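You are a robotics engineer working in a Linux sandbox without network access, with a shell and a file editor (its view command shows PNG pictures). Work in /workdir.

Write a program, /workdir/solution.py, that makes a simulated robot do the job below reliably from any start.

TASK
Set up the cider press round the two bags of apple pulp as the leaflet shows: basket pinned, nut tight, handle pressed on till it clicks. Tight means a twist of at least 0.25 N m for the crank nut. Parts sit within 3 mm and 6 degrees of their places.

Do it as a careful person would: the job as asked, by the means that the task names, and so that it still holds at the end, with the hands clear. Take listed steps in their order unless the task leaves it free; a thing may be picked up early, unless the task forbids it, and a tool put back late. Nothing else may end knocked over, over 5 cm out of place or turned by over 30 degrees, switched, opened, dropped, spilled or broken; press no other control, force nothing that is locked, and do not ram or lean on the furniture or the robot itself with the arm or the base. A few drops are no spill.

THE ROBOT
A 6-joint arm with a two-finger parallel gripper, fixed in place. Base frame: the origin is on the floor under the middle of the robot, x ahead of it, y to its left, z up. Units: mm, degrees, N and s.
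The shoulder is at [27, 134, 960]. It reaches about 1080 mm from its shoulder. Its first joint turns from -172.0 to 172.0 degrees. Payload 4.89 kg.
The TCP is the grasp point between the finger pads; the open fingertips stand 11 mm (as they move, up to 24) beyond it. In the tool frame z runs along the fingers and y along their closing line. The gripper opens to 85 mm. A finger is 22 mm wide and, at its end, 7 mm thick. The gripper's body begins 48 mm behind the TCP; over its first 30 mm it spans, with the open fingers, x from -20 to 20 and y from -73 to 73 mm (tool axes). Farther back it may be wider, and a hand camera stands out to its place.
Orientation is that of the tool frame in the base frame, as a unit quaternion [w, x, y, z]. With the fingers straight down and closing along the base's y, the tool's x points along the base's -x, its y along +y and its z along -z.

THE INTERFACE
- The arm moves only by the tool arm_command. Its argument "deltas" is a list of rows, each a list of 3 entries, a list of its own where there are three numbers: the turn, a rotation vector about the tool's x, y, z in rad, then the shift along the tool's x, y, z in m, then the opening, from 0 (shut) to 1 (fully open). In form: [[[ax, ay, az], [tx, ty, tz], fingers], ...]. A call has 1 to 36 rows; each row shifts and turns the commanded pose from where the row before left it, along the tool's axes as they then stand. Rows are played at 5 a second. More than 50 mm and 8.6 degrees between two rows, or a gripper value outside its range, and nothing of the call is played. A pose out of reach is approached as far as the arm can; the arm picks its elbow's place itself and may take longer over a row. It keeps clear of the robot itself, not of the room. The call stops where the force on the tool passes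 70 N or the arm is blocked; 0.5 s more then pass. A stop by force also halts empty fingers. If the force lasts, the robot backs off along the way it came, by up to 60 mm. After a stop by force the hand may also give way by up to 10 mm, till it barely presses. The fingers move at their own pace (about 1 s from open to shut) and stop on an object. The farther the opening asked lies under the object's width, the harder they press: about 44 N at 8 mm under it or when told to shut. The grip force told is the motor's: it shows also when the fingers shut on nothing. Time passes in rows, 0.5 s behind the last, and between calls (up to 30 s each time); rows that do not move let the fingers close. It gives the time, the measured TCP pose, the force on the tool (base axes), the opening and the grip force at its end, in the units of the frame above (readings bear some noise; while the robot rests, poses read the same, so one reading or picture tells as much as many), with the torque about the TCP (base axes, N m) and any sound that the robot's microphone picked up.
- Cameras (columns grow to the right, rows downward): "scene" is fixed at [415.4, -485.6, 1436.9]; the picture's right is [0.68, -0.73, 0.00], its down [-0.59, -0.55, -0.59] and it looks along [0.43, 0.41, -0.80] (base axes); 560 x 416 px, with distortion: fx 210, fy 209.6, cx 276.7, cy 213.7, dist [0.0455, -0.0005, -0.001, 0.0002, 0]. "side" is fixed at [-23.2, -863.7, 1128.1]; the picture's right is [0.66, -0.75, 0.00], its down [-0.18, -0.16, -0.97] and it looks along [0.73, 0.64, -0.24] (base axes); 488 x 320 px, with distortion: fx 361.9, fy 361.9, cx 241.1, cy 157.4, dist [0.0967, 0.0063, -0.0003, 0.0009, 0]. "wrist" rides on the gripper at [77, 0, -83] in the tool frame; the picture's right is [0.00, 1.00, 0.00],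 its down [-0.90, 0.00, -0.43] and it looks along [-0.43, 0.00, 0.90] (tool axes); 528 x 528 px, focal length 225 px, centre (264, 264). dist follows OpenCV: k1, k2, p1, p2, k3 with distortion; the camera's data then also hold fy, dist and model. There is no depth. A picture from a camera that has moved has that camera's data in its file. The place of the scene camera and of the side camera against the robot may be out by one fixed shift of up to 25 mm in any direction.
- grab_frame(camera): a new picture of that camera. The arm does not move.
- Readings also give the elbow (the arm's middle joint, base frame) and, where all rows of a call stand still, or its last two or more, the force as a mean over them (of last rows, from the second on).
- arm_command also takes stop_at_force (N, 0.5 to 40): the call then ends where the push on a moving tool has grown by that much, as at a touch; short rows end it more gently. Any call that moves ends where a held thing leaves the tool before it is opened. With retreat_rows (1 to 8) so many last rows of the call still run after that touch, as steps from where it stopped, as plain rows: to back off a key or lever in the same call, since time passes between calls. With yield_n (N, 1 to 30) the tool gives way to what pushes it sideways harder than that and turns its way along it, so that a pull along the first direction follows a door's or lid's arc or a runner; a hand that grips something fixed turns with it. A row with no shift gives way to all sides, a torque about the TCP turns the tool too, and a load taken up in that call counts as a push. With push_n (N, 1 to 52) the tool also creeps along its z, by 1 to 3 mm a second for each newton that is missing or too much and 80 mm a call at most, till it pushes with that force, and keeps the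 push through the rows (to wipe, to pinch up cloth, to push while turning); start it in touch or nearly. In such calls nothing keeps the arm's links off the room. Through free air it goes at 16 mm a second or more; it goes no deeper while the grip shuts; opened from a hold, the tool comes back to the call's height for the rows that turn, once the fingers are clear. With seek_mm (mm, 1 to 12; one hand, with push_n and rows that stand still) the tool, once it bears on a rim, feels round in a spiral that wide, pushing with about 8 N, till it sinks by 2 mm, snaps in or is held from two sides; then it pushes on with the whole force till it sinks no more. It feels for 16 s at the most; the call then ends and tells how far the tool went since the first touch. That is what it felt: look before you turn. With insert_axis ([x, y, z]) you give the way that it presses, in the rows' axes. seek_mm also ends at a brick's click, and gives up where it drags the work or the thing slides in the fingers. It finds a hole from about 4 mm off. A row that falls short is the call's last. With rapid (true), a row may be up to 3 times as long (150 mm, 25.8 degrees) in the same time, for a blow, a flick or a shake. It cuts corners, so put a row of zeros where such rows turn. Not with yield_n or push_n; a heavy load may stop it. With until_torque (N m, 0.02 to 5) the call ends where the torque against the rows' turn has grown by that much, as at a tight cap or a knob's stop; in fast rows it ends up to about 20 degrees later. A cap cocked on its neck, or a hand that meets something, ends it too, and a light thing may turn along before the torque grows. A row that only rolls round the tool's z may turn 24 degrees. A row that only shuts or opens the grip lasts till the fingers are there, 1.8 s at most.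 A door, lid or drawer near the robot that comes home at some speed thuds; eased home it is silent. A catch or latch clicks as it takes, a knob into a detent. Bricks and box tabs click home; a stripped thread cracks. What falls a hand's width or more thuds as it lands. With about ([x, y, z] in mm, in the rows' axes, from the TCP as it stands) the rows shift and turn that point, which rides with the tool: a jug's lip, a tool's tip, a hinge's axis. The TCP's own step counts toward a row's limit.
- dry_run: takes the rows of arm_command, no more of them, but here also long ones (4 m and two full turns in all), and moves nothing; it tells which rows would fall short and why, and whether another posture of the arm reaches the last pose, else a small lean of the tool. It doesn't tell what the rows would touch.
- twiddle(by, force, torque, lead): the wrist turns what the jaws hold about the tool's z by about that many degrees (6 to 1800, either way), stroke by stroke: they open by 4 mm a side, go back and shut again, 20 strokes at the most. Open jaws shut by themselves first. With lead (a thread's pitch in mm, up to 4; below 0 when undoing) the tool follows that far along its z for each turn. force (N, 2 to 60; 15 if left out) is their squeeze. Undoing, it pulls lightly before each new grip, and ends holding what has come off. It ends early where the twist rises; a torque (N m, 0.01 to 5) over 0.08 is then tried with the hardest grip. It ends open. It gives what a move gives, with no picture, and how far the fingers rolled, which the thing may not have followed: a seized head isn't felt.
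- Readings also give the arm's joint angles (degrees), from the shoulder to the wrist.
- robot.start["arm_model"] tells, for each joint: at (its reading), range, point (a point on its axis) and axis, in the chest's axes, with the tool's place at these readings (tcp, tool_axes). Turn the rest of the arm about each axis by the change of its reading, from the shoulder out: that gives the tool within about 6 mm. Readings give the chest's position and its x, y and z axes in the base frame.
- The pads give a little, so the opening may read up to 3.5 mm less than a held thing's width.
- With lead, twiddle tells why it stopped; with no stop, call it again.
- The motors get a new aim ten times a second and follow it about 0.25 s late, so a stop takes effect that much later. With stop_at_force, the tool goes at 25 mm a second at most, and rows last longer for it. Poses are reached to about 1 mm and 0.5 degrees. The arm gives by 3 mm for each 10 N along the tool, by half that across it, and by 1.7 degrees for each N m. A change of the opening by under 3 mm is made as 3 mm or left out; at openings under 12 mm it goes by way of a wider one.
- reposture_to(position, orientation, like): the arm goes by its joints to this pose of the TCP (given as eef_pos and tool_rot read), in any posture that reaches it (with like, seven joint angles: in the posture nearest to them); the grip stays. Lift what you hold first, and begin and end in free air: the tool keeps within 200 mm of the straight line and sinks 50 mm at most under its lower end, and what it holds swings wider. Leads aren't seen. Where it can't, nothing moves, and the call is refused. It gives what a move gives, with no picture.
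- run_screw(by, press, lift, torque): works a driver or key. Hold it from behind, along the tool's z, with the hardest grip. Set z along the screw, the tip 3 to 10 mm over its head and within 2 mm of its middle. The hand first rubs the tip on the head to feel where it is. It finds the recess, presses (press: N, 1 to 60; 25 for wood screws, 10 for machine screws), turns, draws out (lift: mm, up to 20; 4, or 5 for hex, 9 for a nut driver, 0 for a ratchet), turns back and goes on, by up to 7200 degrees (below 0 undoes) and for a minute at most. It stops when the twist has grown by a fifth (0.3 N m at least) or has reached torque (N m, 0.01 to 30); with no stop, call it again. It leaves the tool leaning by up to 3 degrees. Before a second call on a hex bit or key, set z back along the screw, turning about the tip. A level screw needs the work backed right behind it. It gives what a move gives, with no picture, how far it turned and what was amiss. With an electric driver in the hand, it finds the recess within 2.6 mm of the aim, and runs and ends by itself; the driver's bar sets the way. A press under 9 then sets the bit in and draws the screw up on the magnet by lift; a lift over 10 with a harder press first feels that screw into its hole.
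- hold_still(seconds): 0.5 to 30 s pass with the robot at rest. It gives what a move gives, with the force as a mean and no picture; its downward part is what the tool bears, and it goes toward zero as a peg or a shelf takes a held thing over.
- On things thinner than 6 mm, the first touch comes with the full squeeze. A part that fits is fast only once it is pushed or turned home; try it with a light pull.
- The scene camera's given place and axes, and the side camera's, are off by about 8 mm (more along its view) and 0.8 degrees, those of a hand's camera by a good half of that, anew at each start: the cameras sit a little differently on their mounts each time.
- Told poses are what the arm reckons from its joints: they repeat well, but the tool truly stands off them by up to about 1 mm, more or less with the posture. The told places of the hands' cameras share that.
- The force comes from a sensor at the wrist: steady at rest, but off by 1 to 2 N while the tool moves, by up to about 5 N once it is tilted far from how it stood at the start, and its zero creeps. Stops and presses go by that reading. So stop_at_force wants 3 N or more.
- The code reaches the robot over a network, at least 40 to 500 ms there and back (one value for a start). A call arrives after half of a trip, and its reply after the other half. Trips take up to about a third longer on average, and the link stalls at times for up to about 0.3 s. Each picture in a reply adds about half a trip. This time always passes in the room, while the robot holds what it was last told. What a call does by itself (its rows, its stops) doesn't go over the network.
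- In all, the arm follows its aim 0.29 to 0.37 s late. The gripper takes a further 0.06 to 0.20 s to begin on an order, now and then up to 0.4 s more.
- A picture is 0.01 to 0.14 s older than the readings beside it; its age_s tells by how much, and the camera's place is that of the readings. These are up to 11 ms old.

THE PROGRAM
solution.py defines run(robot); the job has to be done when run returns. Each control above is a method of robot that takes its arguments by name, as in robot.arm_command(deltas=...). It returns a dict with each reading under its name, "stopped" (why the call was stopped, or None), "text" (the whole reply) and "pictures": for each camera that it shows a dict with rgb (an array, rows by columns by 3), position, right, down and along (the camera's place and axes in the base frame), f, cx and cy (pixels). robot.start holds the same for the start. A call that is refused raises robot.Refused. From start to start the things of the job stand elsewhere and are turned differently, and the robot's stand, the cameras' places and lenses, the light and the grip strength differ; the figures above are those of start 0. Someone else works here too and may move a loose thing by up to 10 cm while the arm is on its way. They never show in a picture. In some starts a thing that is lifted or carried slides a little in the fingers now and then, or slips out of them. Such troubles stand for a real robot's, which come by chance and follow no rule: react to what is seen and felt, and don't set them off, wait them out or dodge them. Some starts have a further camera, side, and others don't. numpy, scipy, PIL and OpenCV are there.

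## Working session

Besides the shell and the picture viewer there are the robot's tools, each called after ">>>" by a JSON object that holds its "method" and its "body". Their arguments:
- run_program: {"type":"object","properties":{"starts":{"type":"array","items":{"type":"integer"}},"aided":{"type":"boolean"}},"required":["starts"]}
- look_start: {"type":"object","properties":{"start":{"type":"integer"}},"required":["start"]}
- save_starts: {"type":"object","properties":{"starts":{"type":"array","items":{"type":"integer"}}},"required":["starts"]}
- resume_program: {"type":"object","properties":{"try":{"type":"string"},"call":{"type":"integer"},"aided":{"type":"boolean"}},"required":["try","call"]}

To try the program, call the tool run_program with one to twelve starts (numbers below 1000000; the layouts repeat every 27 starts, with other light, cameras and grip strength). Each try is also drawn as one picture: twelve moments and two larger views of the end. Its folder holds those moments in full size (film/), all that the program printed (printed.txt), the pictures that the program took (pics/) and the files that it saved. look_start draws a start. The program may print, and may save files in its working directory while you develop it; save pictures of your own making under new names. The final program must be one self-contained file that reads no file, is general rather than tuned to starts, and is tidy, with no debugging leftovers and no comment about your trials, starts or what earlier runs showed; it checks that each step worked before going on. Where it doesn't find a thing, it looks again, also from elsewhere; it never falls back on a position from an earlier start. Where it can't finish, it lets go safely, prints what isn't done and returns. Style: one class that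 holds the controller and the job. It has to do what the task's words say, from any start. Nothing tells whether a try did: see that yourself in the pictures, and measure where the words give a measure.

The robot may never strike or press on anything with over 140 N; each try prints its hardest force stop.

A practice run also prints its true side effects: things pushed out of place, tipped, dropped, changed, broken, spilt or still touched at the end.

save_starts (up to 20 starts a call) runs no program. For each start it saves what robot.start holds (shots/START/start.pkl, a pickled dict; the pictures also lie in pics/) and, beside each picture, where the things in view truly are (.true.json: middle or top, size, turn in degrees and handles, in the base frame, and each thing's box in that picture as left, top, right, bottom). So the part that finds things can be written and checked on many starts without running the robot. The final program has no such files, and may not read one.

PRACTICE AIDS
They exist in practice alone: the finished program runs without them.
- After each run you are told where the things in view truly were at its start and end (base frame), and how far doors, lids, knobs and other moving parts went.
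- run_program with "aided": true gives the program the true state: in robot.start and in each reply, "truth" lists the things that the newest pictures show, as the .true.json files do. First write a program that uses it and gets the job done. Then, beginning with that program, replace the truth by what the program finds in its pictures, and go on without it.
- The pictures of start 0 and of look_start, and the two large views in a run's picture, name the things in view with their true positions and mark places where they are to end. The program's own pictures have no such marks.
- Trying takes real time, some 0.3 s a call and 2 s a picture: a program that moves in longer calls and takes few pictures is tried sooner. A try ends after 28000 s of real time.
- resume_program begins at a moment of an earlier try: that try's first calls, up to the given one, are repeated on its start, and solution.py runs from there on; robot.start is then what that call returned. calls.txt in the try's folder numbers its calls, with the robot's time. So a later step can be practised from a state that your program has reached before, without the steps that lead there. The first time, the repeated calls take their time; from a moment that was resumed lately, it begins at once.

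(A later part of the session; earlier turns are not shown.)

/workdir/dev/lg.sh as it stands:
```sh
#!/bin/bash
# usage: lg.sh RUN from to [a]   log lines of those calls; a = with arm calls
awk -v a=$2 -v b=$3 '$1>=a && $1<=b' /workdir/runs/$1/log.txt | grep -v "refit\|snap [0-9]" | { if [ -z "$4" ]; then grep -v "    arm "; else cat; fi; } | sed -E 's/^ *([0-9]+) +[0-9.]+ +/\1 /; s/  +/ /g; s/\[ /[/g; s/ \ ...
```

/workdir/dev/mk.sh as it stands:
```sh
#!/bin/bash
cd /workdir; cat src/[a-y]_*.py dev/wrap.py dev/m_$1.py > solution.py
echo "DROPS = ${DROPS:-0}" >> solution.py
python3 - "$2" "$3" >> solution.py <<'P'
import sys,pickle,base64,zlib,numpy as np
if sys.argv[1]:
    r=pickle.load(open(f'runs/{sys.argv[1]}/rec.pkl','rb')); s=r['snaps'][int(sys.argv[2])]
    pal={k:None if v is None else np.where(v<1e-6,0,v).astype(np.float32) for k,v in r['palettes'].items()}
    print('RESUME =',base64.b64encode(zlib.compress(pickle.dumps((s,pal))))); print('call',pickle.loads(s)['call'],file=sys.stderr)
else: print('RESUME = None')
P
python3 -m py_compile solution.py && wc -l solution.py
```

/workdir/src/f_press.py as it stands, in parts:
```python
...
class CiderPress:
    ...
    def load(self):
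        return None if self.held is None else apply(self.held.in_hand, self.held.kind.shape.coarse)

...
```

```bash
cd /workdir; export OMP_NUM_THREADS=1; python3 - <<'EOF'
import pickle
r=pickle.load(open('/workdir/tmp/mc0.pkl','rb'))+pickle.load(open('/workdir/tmp/mc1.pkl','rb'))
pickle.dump([x[0] for x in r if 'draw' in x[2] or not x[1]],open('/workdir/tmp/bad2.pkl','wb')); print([x for x in r if 'draw' in x[2] or not x[1]])
EOF
python3 dev/t_mc.py tmp/o.pkl 0 1 tmp/bad2.pkl; grep -l "draw in" runs/*/log.txt; dev/mk.sh job 021_start82 3
```

```text
[((14, 11, array([ 892.95824106, -684.47487955]), 320.3514949092134), False, ' block:FAIL'), ((19, 10, array([ 866.51029764, -636.90157123]), 147.33052242608812), True, ' block:FAIL draw170 block:1.8(0,0)')]
BAD  L14 block r 1078 rel(-404,-235) yaw -0  block:FAIL 2s
ok   L19 block r 1028 rel(433,-23) yaw -174  block:FAIL draw170 block:1.8(0,0) 3s
runs/016_start43/log.txt
runs/016_start46/log.txt
runs/016_start57/log.txt
runs/016_start61/log.txt
runs/018_start57/log.txt
runs/018_start58/log.txt
runs/019_start62/log.txt
runs/021_start82/log.txt
2027 solution.pycall 100
```

>>> {"method": "resume_program", "body": {"try": "021_start82", "call": 100, "aided": true}}

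```text
start 82: the program ran to its end; ended at 1097 s after 404 calls; force stops 0; side effects: none; picture: runs/022_start82/film.png
truly, at the start (base frame, mm): press pan middle [605.0, 460.0, 820.0], turned -44.0 degrees; drain grid middle [821.0, 376.0, 746.0], turned 58.0 degrees; apple pulp bag middle [441.0, 548.0, 761.0], turned 30.0 degrees; apple pulp bag middle [792.0, 94.0, 761.0], turned -169.0 degrees; black basket half middle [516.0, 731.0, 770.0], turned 125.0 degrees; red basket half middle [223.0, 577.0, 770.0], turned 88.0 degrees; basket pin middle [325.0, 497.0, 743.0], turned 116.0 degrees; basket pin middle [387.0, 358.0, 743.0], turned 96.0 degrees; pressing board middle [614.0, 215.0, 750.0], turned -50.0 degrees; pressing board middle [682.0, 291.0, 750.0], turned 131.0 degrees; press block middle [724.0, 170.0, 747.0], turned -29.0 degrees; press block middle [521.0, 291.0, 747.0], turned -96.0 degrees; thrust plate middle [374.0, 842.0, 745.0], turned -17.0 degrees; crank nut middle [920.0, 457.0, 750.0], turned 146.0 degrees; crank handle middle [570.0, 156.0, 746.0], turned -156.0 degrees
truly, at the end (base frame, mm): press pan middle [605.0, 460.0, 820.0], turned -44.0 degrees; drain grid middle [615.0, 469.0, 782.0], turned 118.0 degrees; apple pulp bag middle [634.0, 490.0, 805.0], turned -44.0 degrees; apple pulp bag middle [594.0, 448.0, 805.0], turned 136.0 degrees; black basket half middle [636.0, 491.0, 806.0], turned -45.0 degrees; red basket half middle [592.0, 447.0, 806.0], turned 135.0 degrees; basket pin middle [556.0, 526.0, 823.0], turned 47.0 degrees; basket pin middle [672.0, 411.0, 823.0], turned -140.0 degrees; pressing board middle [635.0, 490.0, 846.0], turned -44.0 degrees; pressing board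 middle [593.0, 447.0, 846.0], turned 136.0 degrees; press block middle [633.0, 449.0, 857.0], turned -44.0 degrees; press block middle [594.0, 488.0, 857.0], turned -44.0 degrees; thrust plate middle [614.0, 469.0, 879.0], turned -44.0 degrees; crank nut middle [615.0, 462.0, 904.0], turned -80.0 degrees; crank handle middle [622.0, 423.0, 927.0], turned -148.0 degrees
The press is set up: basket pinned, nut tight, handle clicked on.
real 1017 cpu 65 calls 405 pics 97
```

```bash
cd /workdir; export OMP_NUM_THREADS=1; dev/lg.sh 022_start82 0 85 | grep -v "cand\|confirm" | head -70; python3 dev/rep.py 022 | cut -c1-400
```

```text
0 ===== front bag cost 14.1 lean 23 w 51.3 [0. 62. 25.6] ('tipped', array([427.6, 586.8, 734.9]))
2 relocate ['block']
6 found [(0, array([280.8, -149.4, 11.8]), array([-0., 0., 1.]))] #2
6 ===== front bag cost 14.1 lean 23 w 51.3 [0. 62. 25.7] ('tipped', array([427.6, 595.5, 734.9]))
12 at grasp 0.67 148 [-0.2 -0.3 -0.] 0.1 tool off [-0.3 0.7 0.5] #4
13 width 51.3 51.9
15 in hand 0.69 (0.67; 0) 113 [0.3 -0.2 1.3] [-0. -0.3 -0.1] #5
15 landing [-2.9 5.1 -1.1] 40
17 in hand 0.55 (0.69; 0) 115 [-0.4 -0.1 5.7] [0.2 1.5 -0.3] #6
17 landing [-2.9 5.1 -1.1] 40
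19 in hand 0.67 (0.55; 0) 116 [0.6 -0. 0.6] [0.1 -1.1 0.2] #7
21 lowered [0 0] [-0.7 0.3 0.1]
25 relocate ['bag']
29 found [(0, array([-199.5, -45.5, 25.6]), array([-0., -0., 1.]))] #9
29 ===== front bag cost 2.3 lean 10 w 54.8 [-24.7 30.2 49.9] False
35 at grasp 0.54 151 [0. 0.2 -0.] 0.0 tool off [0.6 0.1 -1.1] #11
36 width 54.8 54.3
38 in hand 0.49 (0.54; 0) 118 [0.3 -0.3 0.2] [-0. 0.1 0.1] #12
38 landing [0. 14. 0.] 0
40 in hand 0.51 (0.49; 0) 118 [0.2 -0.3 0.3] [0.1 0.4 0.2] #13
40 pan 0.78 362 [0.2 -0.4 0.] -0.10
43 in hand 0.50 (0.51; 0) 119 [0.2 -0.3 0.3] [0.1 0.3 0.2] #14
43 pan 0.68 355 [-0.2 0.2 0.] 0.16
45 lowered [0 0] [0.1 0.3 -0.]
46 pan 0.63 336 [0. -0. -0.] -0.12 #15
46 centre 0.54 119 [0.5 -0.6] [0.5 -0.5] 0.2 0.0
46 centred 0 [0.5 -0.5 0.] 0.0
51 pan 0.77 612 [0.1 0.1 0.] -0.06 #16
51 misfit front bag 0.70 0.68 158 [0.2 13.7 0.1] 0.11118554688208881
51 push bag 0.13458956938356326
58 pan 0.57 413 [0.2 -0. -0.] -0.03 #17
58 misfit front bag 0.60 0.58 164 [-0.3 -0.8 0.3] 0.3179872686624776
58 ===== black basket half cost 1.0 lean 0 w 7.8 [-0. 64.2 86.2] False
64 at grasp 0.78 482 [0.2 0.1 -0.] 0.0 tool off [0.1 -0.4 -0.2] #19
65 width 7.8 9.6
67 in hand 0.75 (0.78; 0) 435 [0.2 -0.1 0.1] [-0. -0.1 -0.2] #20
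67 landing [0. 0. 0.] 0
69 in hand 0.69 (0.75; 0) 435 [0.2 -0.1 0.1] [0.1 -0.1 -0.2] #21
69 pan 0.72 487 [-0.5 0.2 0.] 0.27
72 in hand 0.65 (0.69; 0) 392 [0.2 -0. 0.1] [0.1 -0. -0.2] #22
72 pan 0.72 376 [0.1 0.2 0.] -0.03
74 lowered [0 0] [0.6 0.8 -0.]
75 pan 0.70 341 [-0. -0.2 0.] 0.09 #23
75 centre 0.66 393 [0.1 1.3] [0. 0.8] -0.0 -0.0
75 centred 0 [0. 0.8 0.] -0.0
80 pan 0.74 422 [0.1 0.2 0.] -0.09 #24
80 misfit black basket half 0.66 0.56 573 [0. 0.8 -0.2] 0.28997856257177546
80 ===== red basket half cost 1.0 lean 0 w 7.8 [21.6 60.5 86.2] False
022_start82 n=12 nut 169.0 hdl 192.0 snap=1 takes=15 retry=0 |  | 2:relocate ['block'] 25:relocate ['bag'] | slides 17 248 | The press is set up: basket pinned, nut tight, handle clicked on.
```

```bash
cd /workdir; dev/lg.sh 021_start85 468 625 | grep -v "confirm\|audited" | cut -c1-120 | head -100; dev/lg.sh 020_start87 415 425 | cut -c1-120;  dev/lg.sh 021_start68 505 515 | cut -c1-120
```

```text
470 at grasp 0.82 134 [-0.3 -0. 0.] 0.0 tool off [0.6 0.3 0.1] #121
471 width 22.4 22.7
473 in hand 0.85 (0.82; 0) 98 [-0.2 -0.1 -0.1] [-0. -0. 0.] #122
473 landing [0. 0. 0.] 0
474 SLIPPED handle [-46.8 14.2 200.1]
477 relocate ['handle']
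491 found [(1, array([-91.5, 44.2, 10.8]), array([-1. , 0. , 0.1]))] #129
491 audit
501 pan 0.56 2013 [0.2 -0. 0.] -0.20 #134
501 ===== crank handle cost 9.9 lean 21 w 37.8 [-18.2 6.3 20.4] (None, array([334.9, 544. , 743.8]))
508 at grasp 0.43 97 [-0.1 -0.3 0.] 0.1 tool off [-0.2 0.4 0.3] #136
509 width 37.8 40.3
512 in hand 0.48 (0.43; 0) 54 [3.9 -0. 3.] [0. 0. -0.] #137
512 put back
512 landing [0. 0. 0.] 0
514 in hand 0.52 (0.48; 0) 51 [-0.6 0. -0.4] [0. -0. -0.] #138
516 lowered [0 0] [0.1 -0.7 -0.8]
520 ===== crank handle cost 2.2 lean 35 w 22.4 [-16. 0. 37.9] False
526 at grasp 0.82 94 [0. 0. 0.] 0.1 tool off [0.3 0.3 0.3] #140
527 width 22.4 22.7
529 in hand 0.80 (0.82; 0) 62 [0. 0. 0.] [-0. -0. 0.] #141
529 landing [0. 0. 0.] 0
531 in hand 0.77 (0.80; 0) 62 [-0. 0. -0.] [-0. 0. 0.] #142
531 pan 0.76 48 [-0.3 0.1 0.] 0.07
531 mate 0.54 285 [-0.1 0.2] 0.0
533 lowered [0 0] [-0. -0.1 10.4]
534 INJECTED DROP
539 in hand 0.33 (0.77; 0) 58 [0.8 -0.1 0.6] [0. -0. -0.] #143
539 pan 0.77 53 [-0.4 -0.1 0.] 0.09
539 mate 0.49 267 [0.2 0.2] 0.1
541 lowered [0 0] [0.3 -0.5 11.9]
543 in hand 0.34 (0.33; 0) 58 [1.2 -0.1 0.8] [0. -0. -0.] #144
543 pan 0.76 53 [-0.4 0. 0.] 0.05
543 mate 0.49 274 [-0.3 -0.1] 0.1
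545 lowered [1.3 0.] [-0.3 -0.1 11.3]
547 in hand 0.26 (0.34; 0) 58 [0.8 -0. 0.6] [0. -0. -0.] #145
547 pan 0.80 54 [-0.3 0.1 0.] 0.06
547 mate 0.51 268 [0.2 0.2] 0.1
549 lowered [-1.3 0.] [0.7 -0.1 12.7]
551 in hand 0.33 (0.34; 0) 58 [1.7 -0. 1.2] [0. -0. -0.] #146
551 pan 0.77 52 [-0.3 0. 0.] 0.09
551 mate 0.49 277 [-0.1 -0.2] 0.1
553 lowered [0. 1.3] [-0.4 -0.3 15.8]
555 in hand 0.19 (0.33; 0) 58 [1.9 -0. 1.3] [0. -0. -0.] #147
555 pan 0.72 51 [-0.2 0.2 0.] 0.05
555 mate 0.52 285 [0.2 0.1] 0.1
557 lowered [-0. -1.3] [-0.8 0.7 11.4]
559 in hand 0.35 (0.33; 0) 59 [1.6 -0. 1.1] [0. -0. -0.] #148
559 pan 0.77 53 [-0.5 0. 0.] 0.08
559 mate 0.48 269 [-0.3 -0.] 0.1
561 lowered [1.7 1.7] [0.3 0.1 11.9]
563 in hand 0.28 (0.35; 0) 58 [1.1 0. 0.8] [-0. -0. 0.] #149
563 pan 0.77 47 [-0.2 0.1 0.] 0.05
563 mate 0.51 277 [0.2 -0.1] 0.0
565 lowered [-1.7 -1.7] [0.4 -0.1 11.7]
567 in hand 0.25 (0.35; 0) 59 [1.3 -0. 0.9] [0. -0. -0.] #150
567 pan 0.77 57 [-0.2 0.1 0.] 0.05
567 mate 0.52 267 [-0.1 0.] 0.1
570 lowered [-1.7 1.7] [1.5 -0.2 13.9]
572 in hand 0.33 (0.35; 0) 59 [1.5 0. 1.1] [-0. -0. 0.] #151
572 pan 0.78 50 [-0.3 0.1 0.] 0.06
572 mate 0.50 285 [0.1 0.] 0.1
575 lowered [1.7 -1.7] [-0.6 0.2 14.4]
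577 landing [0. 0. 0.] 0
579 in hand 0.01 (0.33; 0) 57 [0.1 -0. 0.1] [0. 0. -0.] #152
581 lowered [0 0] [0.4 -0.1 0.1]
585 audit
597 pan 0.60 2008 [-0.1 0.1 0.] -0.03 #157
597 ===== crank handle cost 2.4 lean 35 w 22.4 [-16. 0. 37.9] False
599 relocate ['handle']
603 found [(0, array([-199.6, -112.2, 10.8]), array([-1. , 0. , 0.1]))] #160
603 ===== crank handle cost 2.4 lean 35 w 22.4 [-16. 0. 37.9] False
609 at grasp 0.42 69 [0.8 -0.5 0.] 0.0 tool off [0. 1.2 -0.8] #162
610 width 22.4 22.7
612 in hand 0.37 (0.42; 0) 35 [-0.1 0. -0.1] [0. -0. 0.] #163
612 landing [0. 0. 0.] 0
614 in hand 0.37 (0.37; 0) 35 [-0.3 -0. -0.2] [0. -0. 0.] #164
614 pan 0.71 30 [-0.1 -0.1 0.] 0.03
614 mate 0.62 66 [0.1 0.2] 0.0
616 lowered [0 0] [0.1 0.3 0.5]
621 pan 0.70 199 [-0.1 0. 0.] 0.02 #165
621 misfit crank handle 0.59 0.48 64 [0.1 -0.6 -0.3] 0.07205695337006407
624 pressed [0.3 0.3 1.2]
416 pan 0.59 396 [-0.8 -0. 0.] 0.22 #107
416 crank 0.65 288 [0.1 -0.2 154.5] -146.30067285457136 -146.97492745179716
416 ===== crank handle cost 2.2 lean 35 w 22.4 [-16. 0. 37.9] False
419 confirm handle 0.07 0.00 89 3.3 #108
419 relocate ['handle']
423 found [(0, array([71.5, -219.3, 10.8]), array([-1. , -0. , 0.1]))] #110
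423 ===== crank handle cost 2.2 lean 35 w 22.4 [-16. -0. 37.9] False
425 confirm handle 0.51 0.44 89 1.6 #111
506 pan 0.67 333 [0.7 0. 0.] -0.41 #136
506 crank 0.61 288 [0. 0. 154.4] -154.82648316766003 -155.28439538263447
506 ===== crank handle cost 2.1 lean 35 w 22.4 [-16. 0. 37.9] False
509 confirm handle 0.33 0.20 86 5.0 #137
509 relocate ['handle']
513 found [(0, array([173.9, -7.1, 10.8]), array([-1. , 0. , 0.1]))] #139
513 ===== crank handle cost 3.9 lean 45 w 22.4 [-14.7 -0. 38.8] False
515 confirm handle 0.85 0.59 86 1.3 #140
```

```bash
cd /workdir && ls && wc -l src/*.py && cat dev/mk.sh && grep -n "NOTE" src/*.py | wc -l
```

```text
__pycache__
dev
pics
runs
shots
solution.py
src
start0
tmp
   196 src/a_geometry.py
   160 src/b_kit.py
   174 src/c_vision.py
   228 src/d_search.py
   192 src/e_reach.py
   429 src/f_press.py
   560 src/g_handle.py
  1939 total
#!/bin/bash
cd /workdir; cat src/[a-y]_*.py dev/wrap.py dev/m_$1.py > solution.py
echo "DROPS = ${DROPS:-0}" >> solution.py
python3 - "$2" "$3" >> solution.py <<'P'
import sys,pickle,base64,zlib,numpy as np
if sys.argv[1]:
    r=pickle.load(open(f'runs/{sys.argv[1]}/rec.pkl','rb')); s=r['snaps'][int(sys.argv[2])]
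    pal={k:None if v is None else np.where(v<1e-6,0,v).astype(np.float32) for k,v in r['palettes'].items()}
    print('RESUME =',base64.b64encode(zlib.compress(pickle.dumps((s,pal))))); print('call',pickle.loads(s)['call'],file=sys.stderr)
else: print('RESUME = None')
P
python3 -m py_compile solution.py && wc -l solution.py
34
```

```bash
cd /workdir && cat src/a_geometry.py src/b_kit.py
```

```text
"""Sets up a cider press round two bags of apple pulp, in the leaflet's order.

Every part has a mesh model. Parts are found by colour and outline in the wrist camera's pictures
and located by fitting the model's edges; the same fit calibrates the camera and tells how a part
sits in the fingers. Grasps and paths are chosen against the arm's reach and a height map of the
table. Units: mm, degrees, N. Poses are 4 x 4 matrices.
"""
import math
from contextlib import suppress
from functools import lru_cache
from itertools import product
from types import SimpleNamespace

import cv2
import numpy as np
from scipy.ndimage import gaussian_filter, maximum_filter1d
from scipy.spatial import ConvexHull, cKDTree
from scipy.spatial.transform import Rotation


# ---------------------------------------------------------------- poses

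def unit(v):
    v = np.asarray(v, float)
    return v / np.linalg.norm(v, axis=-1, keepdims=True)


def frame(rot=np.eye(3), pos=(0, 0, 0)):
    pose = np.eye(4)
    pose[:3, :3], pose[:3, 3] = rot, pos
    return pose


def shift(x, y, z):
    return frame(pos=(x, y, z))


def turn(axis, degrees):
    c, s = np.cos(np.radians(degrees)), np.sin(np.radians(degrees))
    i, j = {"x": (1, 2), "y": (2, 0), "z": (0, 1)}[axis]
    pose = np.eye(4)
    pose[i, i], pose[i, j], pose[j, i], pose[j, j] = c, -s, s, c
    return pose


def twist(v):
    """The pose of a shift v[:3] and a rotation vector v[3:] (rad)."""
    return frame(Rotation.from_rotvec(v[3:]).as_matrix(), v[:3])


def inv(pose):
    return frame(pose[:3, :3].T, -pose[:3, :3].T @ pose[:3, 3])


def rigid(pose):
    """The pose without the rounding errors that long products gather."""
    u, _, vt = np.linalg.svd(pose[:3, :3])
    return frame(u @ vt, pose[:3, 3])


def apply(pose, points):
    return np.asarray(points, float) @ pose[:3, :3].T + pose[:3, 3]


def raised(pose, height):
    return shift(0, 0, height) @ pose


def angle_between(a, b):
    return np.degrees(np.arccos(np.clip((np.sum(a[:3, :3] * b[:3, :3]) - 1) / 2, -1, 1)))


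def distance(a, b):
    return np.linalg.norm(a[:3, 3] - b[:3, 3])


def between(a, b, step, degrees=7):
    """Evenly spaced poses on the straight way from a to b, with b but without a."""
    n = max(1, math.ceil(distance(a, b) / step), math.ceil(angle_between(a, b) / degrees))
    spin = Rotation.from_matrix(a[:3, :3].T @ b[:3, :3]).as_rotvec()
    return [frame(a[:3, :3] @ Rotation.from_rotvec(spin * t).as_matrix(), a[:3, 3] + (b - a)[:3, 3] * t)
            for t in np.arange(1, n + 1) / n]


def levelled(pose, height):
    """The upright pose at this height, with the same place and heading."""
    return shift(*pose[:2, 3], height) @ turn("z", heading(pose[:, 0]))


def heading(v):
    return np.degrees(np.arctan2(v[1], v[0]))


def towards(degrees):
    return turn("z", degrees)[:3, 0]


def wrapped(degrees, period=360):
    return (degrees + period / 2) % period - period / 2


def pointing(yaw, lean=0):
    """Fingers down, leant about their closing line to point toward yaw; the camera is behind."""
    return turn("z", yaw) @ turn("y", 180 - lean)


# ---------------------------------------------------------------- meshes

def loft(rings, closed):
    """Vertices and outward triangles of the solid through a row of cross-sections."""
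    rings = np.asarray(rings, float)
    n, m = rings.shape[:2]
    faces = []
    for i, j in product(range(n if closed else n - 1), range(m)):
        a, b = i * m + j, i * m + (j + 1) % m
        c, d = (i + 1) % n * m + j, (i + 1) % n * m + (j + 1) % m
        faces += [(a, c, d), (a, d, b)]
    if not closed:
        last = (n - 1) * m
        for j in range(1, m - 1):
            faces += [(0, j, j + 1), (last, last + j + 1, last + j)]
    vertices, faces = rings.reshape(-1, 3), np.array(faces)
    volume = np.sum(vertices[faces[:, 0]] * np.cross(vertices[faces[:, 1]], vertices[faces[:, 2]]))
    return vertices, faces if volume > 0 else faces[:, ::-1]


def lathe(profile, n=32, arc=None, at=np.eye(4)):
    r, z = np.array(profile, float).T
    a = np.radians(np.linspace(*arc, n + 1) if arc else np.arange(n) * 360 / n)[:, None]
    return loft(apply(at, np.stack([r * np.cos(a), r * np.sin(a), z + 0 * a], -1)), not arc)


def tube(r0, r1, z0, z1, n=32, arc=None, at=np.eye(4)):
    return lathe([(r0, z0), (r1, z0), (r1, z1), (r0, z1)], n, arc, at)


def prism(outline, z0, z1, at=np.eye(4)):
    return loft([apply(at, [(x, y, z) for x, y in outline]) for z in (z0, z1)], False)


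def box(x0, x1, y0, y1, z0, z1):
    return prism([(x0, y0), (x1, y0), (x1, y1), (x0, y1)], z0, z1)


def half_disc(profile, gap, n=24):
    """A turned profile, cut off along y = gap."""
    r, z = np.array(profile, float).T
    first = np.arcsin(gap / r)
    a = first + (np.pi - 2 * first) * np.linspace(0, 1, n + 1)[:, None]
    return loft(np.stack([r * np.cos(a), r * np.sin(a), z + 0 * a], -1), False)


def skin(solids, spacing):
    """Points spread over the solids' surfaces."""
    points = []
    for vertices, faces in solids:
        for corners in vertices[faces]:
            longest = np.linalg.norm(np.roll(corners, 1, 0) - np.roll(corners, 2, 0), axis=1).argmax()
            a, b, c = np.roll(corners, -longest, 0)
            u, v = np.meshgrid(*[np.linspace(0, 1, int(np.linalg.norm(e - a) / spacing) + 2) for e in (b, c)])
            inside = u + v < 1.001
            points.append(a + u[inside, None] * (b - a) + v[inside, None] * (c - a))
    points = np.vstack(points)
    cells = np.round(points / (0.6 * spacing)).astype(np.int64) @ (1, 1 << 20, 1 << 40)
    return points[np.unique(cells, return_index=True)[1]]


def make_shape(spacing=2.5, grain=1.0, **painted):
    """A part's model, from its solids by colour: triangles, sample points on the edges that can
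    show, and surface points."""
    solids = sum(painted.values(), [])
    starts = np.cumsum([0] + [len(v) for v, _ in solids])
    vertices = np.vstack([v for v, _ in solids])
    faces = np.vstack([f + s for (_, f), s in zip(solids, starts)])
    normals = np.cross(vertices[faces[:, 1]] - vertices[faces[:, 0]], vertices[faces[:, 2]] - vertices[faces[:, 0]])
    real = np.linalg.norm(normals, axis=1) > 1e-6
    faces, normals = faces[real], unit(normals[real])
    sides = {}
    for k, face in enumerate(faces.tolist()):
        for a, b in zip(face, face[1:] + face[:1]):
            sides.setdefault((min(a, b), max(a, b)), []).append(k)
    rows = []
    for (a, b), pair in sides.items():
        if len(pair) == 2 and normals[pair[0]] @ normals[pair[1]] < 0.9995:
            n = max(1, round(np.linalg.norm(vertices[a] - vertices[b]) / spacing))
            rows += [(a, b, *pair, (i + 0.5) / n) for i in range(n)]
    rows = np.array(rows)
    a, b, left, right = rows[:, :4].astype(int).T
    middle = (vertices.min(0) + vertices.max(0)) / 2
    return SimpleNamespace(
        vertices=vertices, faces=faces, normals=normals, middle=middle, round=False, palette=None,
        radius=np.linalg.norm(vertices - middle, axis=1).max(),
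        points=vertices[a] + (vertices[b] - vertices[a]) * rows[:, 4:], tangents=unit(vertices[b] - vertices[a]),
        left=normals[left], right=normals[right], crease=np.sum(normals[left] * normals[right], 1) < 0.6,
        fine=skin(solids, grain), medium=skin(solids, 2 * grain), coarse=skin(solids, 6 * grain),
        paints={paint: skin(some, 2 * spacing) for paint, some in painted.items() if paint != "steel"})


# ---------------------------------------------------------------- the kit
# A part's frame has its origin under its bottom face, on its own or the spindle's axis.
# The pan's spout points along -y. Heights are measured from the table top.

PAN_FLOOR, SPINDLE_TOP = 36.0, 171.0
GRID_TOP, BAG_TOP, BOARD_TOP, BLOCK_TOP, PLATE_TOP = 44.0, 96.0, 110.0, 134.0, 154.0
EYE_X, EYE_TOP, BLOCK_X = 82.2, 54.5, 28.0
PIN_SHAFT, STAND_TOP = 23.0, 24.0
NUT_HUB, PEG_X, ARM_TOP, PEG_TOP = 38.6, 48.0, 18.0, 31.5
LEAFLET_SLOPE, PITCH = 60.0, 2.0
TIGHT_TORQUE = 0.42  # N m; well over the 0.25 asked for


def kit_shapes():
    def disc(hole, radius, thick, hub, height, n=40):
        return [lathe([(hole, 0), (radius, 0), (radius, thick), (hub, thick), (hub, height), (hole, height)], n)]

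    def basket_half(eye, colour):
        staves = [tube(60.3, 68.1, 0, 70, 2, (81.5 + k * 19.65, 98.5 + k * 19.65)) for k in range(-4, 5)]
        hoops = [tube(68.1, 70.1, z, z + 14.5, 24, (3, 177)) for z in (9.4, 39.6)]
        eyes = [tube(3.6, 8.6, eye, eye + 6.2, 20, at=shift(x, 0, 0)) for x in (-EYE_X, EYE_X)]
        return make_shape(3.5, wood=staves, **{colour: hoops + eyes})

    pan = [tube(89.4, 93.4, 33, 48.2, 56, (-81, 261)), tube(0, 91.5, 33.5, PAN_FLOOR, 56)]
    spout = [box(-12, 12, -119.5, -88, 33, 35.9)]
    spindle = lathe([(0, PAN_FLOOR), (6.8, PAN_FLOOR), (6.8, SPINDLE_TOP - 2), (5.3, SPINDLE_TOP), (0, SPINDLE_TOP)], 24)
    for s in (-1, 1):
        spout.append(box(s * 11.9, s * 14.9, -119.5, -92, 33, 45))
        pan.append(box(s * 60.7, s * 72, -1, 1, PAN_FLOOR, 44))
    lug = [(71.7, PAN_FLOOR), (77.4, PAN_FLOOR), (77.4, 44.5), (73.9, 44.5), (71.7, 41.5)]
    pan += [prism(lug, -4.8, 4.8, turn("z", a) @ turn("x", 90)) for a in (55, 125, 235, 305)]

    angles = np.radians(np.arange(48) * 7.5)
    hub = loft([[(q * np.cos(a), q * np.sin(a), z) for q, z in ((7.3, 0), (r, 0), (r, 20), (7.3, 20))]
                for a, r in zip(angles, 18.15 + 1.3 * np.cos(6 * angles))], True)
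    ball = [(10 * np.sin(a), 15 - 10 * np.cos(a)) for a in np.radians(np.arange(0, 181, 22.5))]
    nut = [hub, box(16, 55.7, -6.5, 6.5, 11.5, ARM_TOP), box(-25, -16, -5, 5, 11.5, ARM_TOP), lathe(ball, 16, at=shift(-32.9, 0, 0))]
    peg = tube(0, 3.9, ARM_TOP, PEG_TOP, 16, at=shift(PEG_X, 0, 0))

    bag = [(15.7, 0), (52.5, 0), (55, 1.4), (56, 5), (56.8, 26), (56, 46.5), (55, 49.9), (52.5, 51.3), (15.7, 51.3)]
    board = [half_disc([(9.4, 0), (58, 0), (58, 14), (9.4, 14)], 2), box(-6.5, 6.5, 22.2, 49.7, 14, 29.5)]
    shaft = [(0, 0), (1.2, 0), (2.5, 4), (2.5, PIN_SHAFT), (0, PIN_SHAFT)]
    head = [(0, PIN_SHAFT), (7.4, PIN_SHAFT), (7.4, 38), (6.4, 39), (0, 39)]
    handle = [(0, 12), (4.2, 12), (4.2, 0), (9, 0), (9.3, 12.8), (11.1, 22), (11.3, 30.6), (10.8, 35.3), (7.9, 37.8), (0, 37.8)]
    leaflet = prism([(-8, 0), (150, 0), (150, 270), (147, 270)], -220, 220, turn("x", 90))
    return {
        "pan": make_shape(3.5, blue=pan, spout=spout, steel=[spindle]),
        "leaflet": make_shape(10, 3, white=[leaflet]),
        "red half": basket_half(48.3, "red"),
        "black half": basket_half(40.4, "black"),
        "grid": make_shape(white=disc(7.8, 58.6, 8, 13, 22)),
        "bag": make_shape(pulp=[lathe(bag, 24, (6, 174))]),
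        "board": make_shape(wood=board),
        "plate": make_shape(blue=disc(8.1, 42, 7, 14.9, 20)),
        "nut": make_shape(2, red=nut, steel=[peg]),
        "block": make_shape(brown=[box(-11.8, 11.8, -41.7, 41.7, 0, 23.7)]),
        "stand": make_shape(2, brown=disc(3.4, 17.5, 4, 11.1, STAND_TOP, 24)),
        "handle": make_shape(1.5, brown=[lathe(handle, 20)]),
        "pin": make_shape(1.2, gold=[lathe(head, 20)], steel=[lathe(shaft, 12)]),
    }


def kit_grips():
    """The usual grips of each part, and makeshift ones for when it lies awry. A grip is the middle of the
    contact, the closing line, the width, how far below the contact the fingertips may go, and a cost."""
    def round_grips(height, width, depth, cost=0, x=0):
        return [((x, 0, height), towards(yaw), width, depth, cost) for yaw in range(0, 180, 15)]

    def wall_grips(angles, radius, height, width, depth, cost):
        return [(radius * towards(a) + (0, 0, height), towards(a), width, depth, cost + ((a - 90) / 70) ** 2) for a in angles]

    def face_grips(thickness, depth, *spots):
        return [((x, y, thickness / 2), (0, 0, 1), thickness, depth, 2) for x, y in spots]

    staves = 90 + np.arange(-4, 5) * 19.65
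    half = (wall_grips(staves, 64.2, 63, 7.8, 7.5, 0) + wall_grips(staves, 64.2, 66, 7.8, 4.5, 0.5),
            wall_grips(staves, 64.2, 5, 7.8, 4, 1) + face_grips(70, 8, (-63, 13), (63, 13), (0, 64)))
    return {
        "black half": half, "red half": half,
        "grid": (round_grips(16, 26, 6.5), face_grips(8, 8, (-46, 0))),
        "plate": (round_grips(14.5, 29.8, 6), face_grips(7, 8, (-32, 0))),
        "pin": (round_grips(31.5, 14.8, 6.5) + round_grips(34, 14.8, 6.5, 0.3),
                round_grips(33, 14.8, 3, 1.5) + face_grips(39, 6, (0, 0))),
        "handle": (round_grips(28, 22.4, 9.5), round_grips(29, 22.4, 4, 1.5) + face_grips(37.8, 8, (0, 0))),
        "nut": ([((0, 0, 11), towards(yaw), NUT_HUB, 9, 0) for yaw in (75, 105)] + round_grips(25.5, 7.8, 5.5, 1.5, PEG_X),
                face_grips(20, 6, (0, 0))),
        "board": ([((0, 36, 23), towards(0), 13, 7, 0), ((0, 36, 23), towards(90), 27.5, 7, 0.8)],
                  [((x, 30, 7), towards(90), 56, 7, 1.5) for x in (-10, 10)] + face_grips(14, 8, (-32, 22), (32, 22), (-22, 42), (22, 42))),
        "bag": ([(apply(turn("z", 6 * s), (u * s, v, 40)), towards(90 + 6 * s), 2 * v, 12, cost)
                 for s in (-1, 1) for u, v, cost in ((26, 27.4, 0), (30, 26.8, 0.6))],
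                wall_grips((15, 90, 165), 33.8, 42, 45, 7, 1) + face_grips(51.3, 10, (-32, 20), (0, 36), (32, 20))
                + face_grips(51.3, 6, (-44, 14), (-32, 34), (0, 47), (32, 34), (44, 14))),
        "block": ([((0, y, z), towards(0), 23.6, depth, cost + abs(y) / 50)
                   for y in (0, -14, 14, -22, 22, -30, 30) for z, depth, cost in ((15, 8, 0), (20.5, 3.7, 0.8))],
                  face_grips(23.7, 5, (0, -25), (0, 0), (0, 25)))}


def make_kit():
    """What is known of each kind of thing: its shape, number, grips, symmetry and ways to lie."""
    kit, grips = {}, kit_grips()
    for name, shape in kit_shapes().items():
        shape.round = name in ("grid", "plate", "stand", "pin", "handle")
        tilt = {"pin": 90, "handle": 85}.get(name, 0)
        yaws = [0] if shape.round and not tilt else range(0, 180 if name == "block" else 360, 15)
        rolls = range(0, 360, {"block": 90, "bag": 180}.get(name, 360))
        kit[name] = SimpleNamespace(
            name=name, shape=shape, grips=grips.get(name), count=2 if name in ("bag", "board", "block", "pin", "stand") else 1,
            twins=[shift(*shape.middle) @ turn("y", roll) @ shift(*-shape.middle) for roll in rolls],
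            rests=[turn("z", yaw) @ lying(shape, turn("y", tilt)) for yaw in yaws])
    return kit


def righted(kind, pose):
    """Of the poses that look alike, the most upright; a round thing gets its y axis level."""
    if kind.shape.round:
        return pose @ turn("z", heading(-pose[2]))
    return max((pose @ twin for twin in kind.twins), key=lambda twin: twin[2, 2])


def resting(kind, pose, table):
    """The pose that a thing takes when it is set on the table from this one."""
    level_axis = 0 if kind.rests[0][2, 2] > 0.9 else 2
    return shift(*apply(pose, kind.shape.middle)[:2], table) @ turn("z", heading(pose[:, level_axis])) @ kind.rests[0]


def lying(shape, tilt):
    """The pose in which a shape, tilted so, rests on the level 0 with its middle over the origin."""
    x, y, _ = apply(tilt, shape.middle)
    return shift(-x, -y, -apply(tilt, shape.vertices)[:, 2].min() if tilt[2, 2] < 0.99 else 0) @ tilt


# ---------------------------------------------------------------- the hand

CAMERA = frame(np.array([[0, -0.9029, -0.4298], [1, 0, 0], [0, -0.4298, 0.9029]]), (76.8, 0, -82.8))


def fingertip(opening):
    """How far the fingertips stand beyond the TCP; the links swing forward as they shut."""
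    return np.sqrt(57.15 ** 2 - (opening / 2 - 5.4) ** 2) - 32.4


def finger_solids(opening):
    h, tip = opening / 2, fingertip(opening)
    knee_y, knee_z = np.interp(opening, [0, 40, 85], [65, 70, 71]), np.interp(opening, [0, 40, 85], [-73, -78, -95])
    outer = [(h + 1, tip - 38), (h + 12, tip - 34), (h + 31, tip - 44), (h + 33, tip - 56), (knee_y, knee_z + 8),
             (knee_y, knee_z - 6), (30, -92), (30, -48), (h + 3, tip - 50)]
    inner = [(h + 1, tip - 42), (h + 13, tip - 46), (20, -80), (7, -74)]
    side = frame(np.array([[0, 0, 1], [1, 0, 0], [0, 1, 0]]))
    solids = [prism([(-30, -48), (30, -48), (44, -75), (38, -98), (-38, -98), (-44, -75)], -18, 18, side)]
    for s in (-1, 1):
        solids += [prism([(s * y, z) for y, z in outer], -15, 15, side),
                   prism([(s * y, z) for y, z in inner], -19.5, 19.5, side)]
    return [box(-11, 11, s * h, s * (h + 7), tip - 38, tip) for s in (-1, 1)] + solids


def housing_solids():
    return [tube(0, 39, -150, -98, 16), box(-58, -36, -25, 25, -124, -80),
            box(64, 104, -18, 18, -122, -80), box(38, 70, -8, 8, -134, -108)]
```

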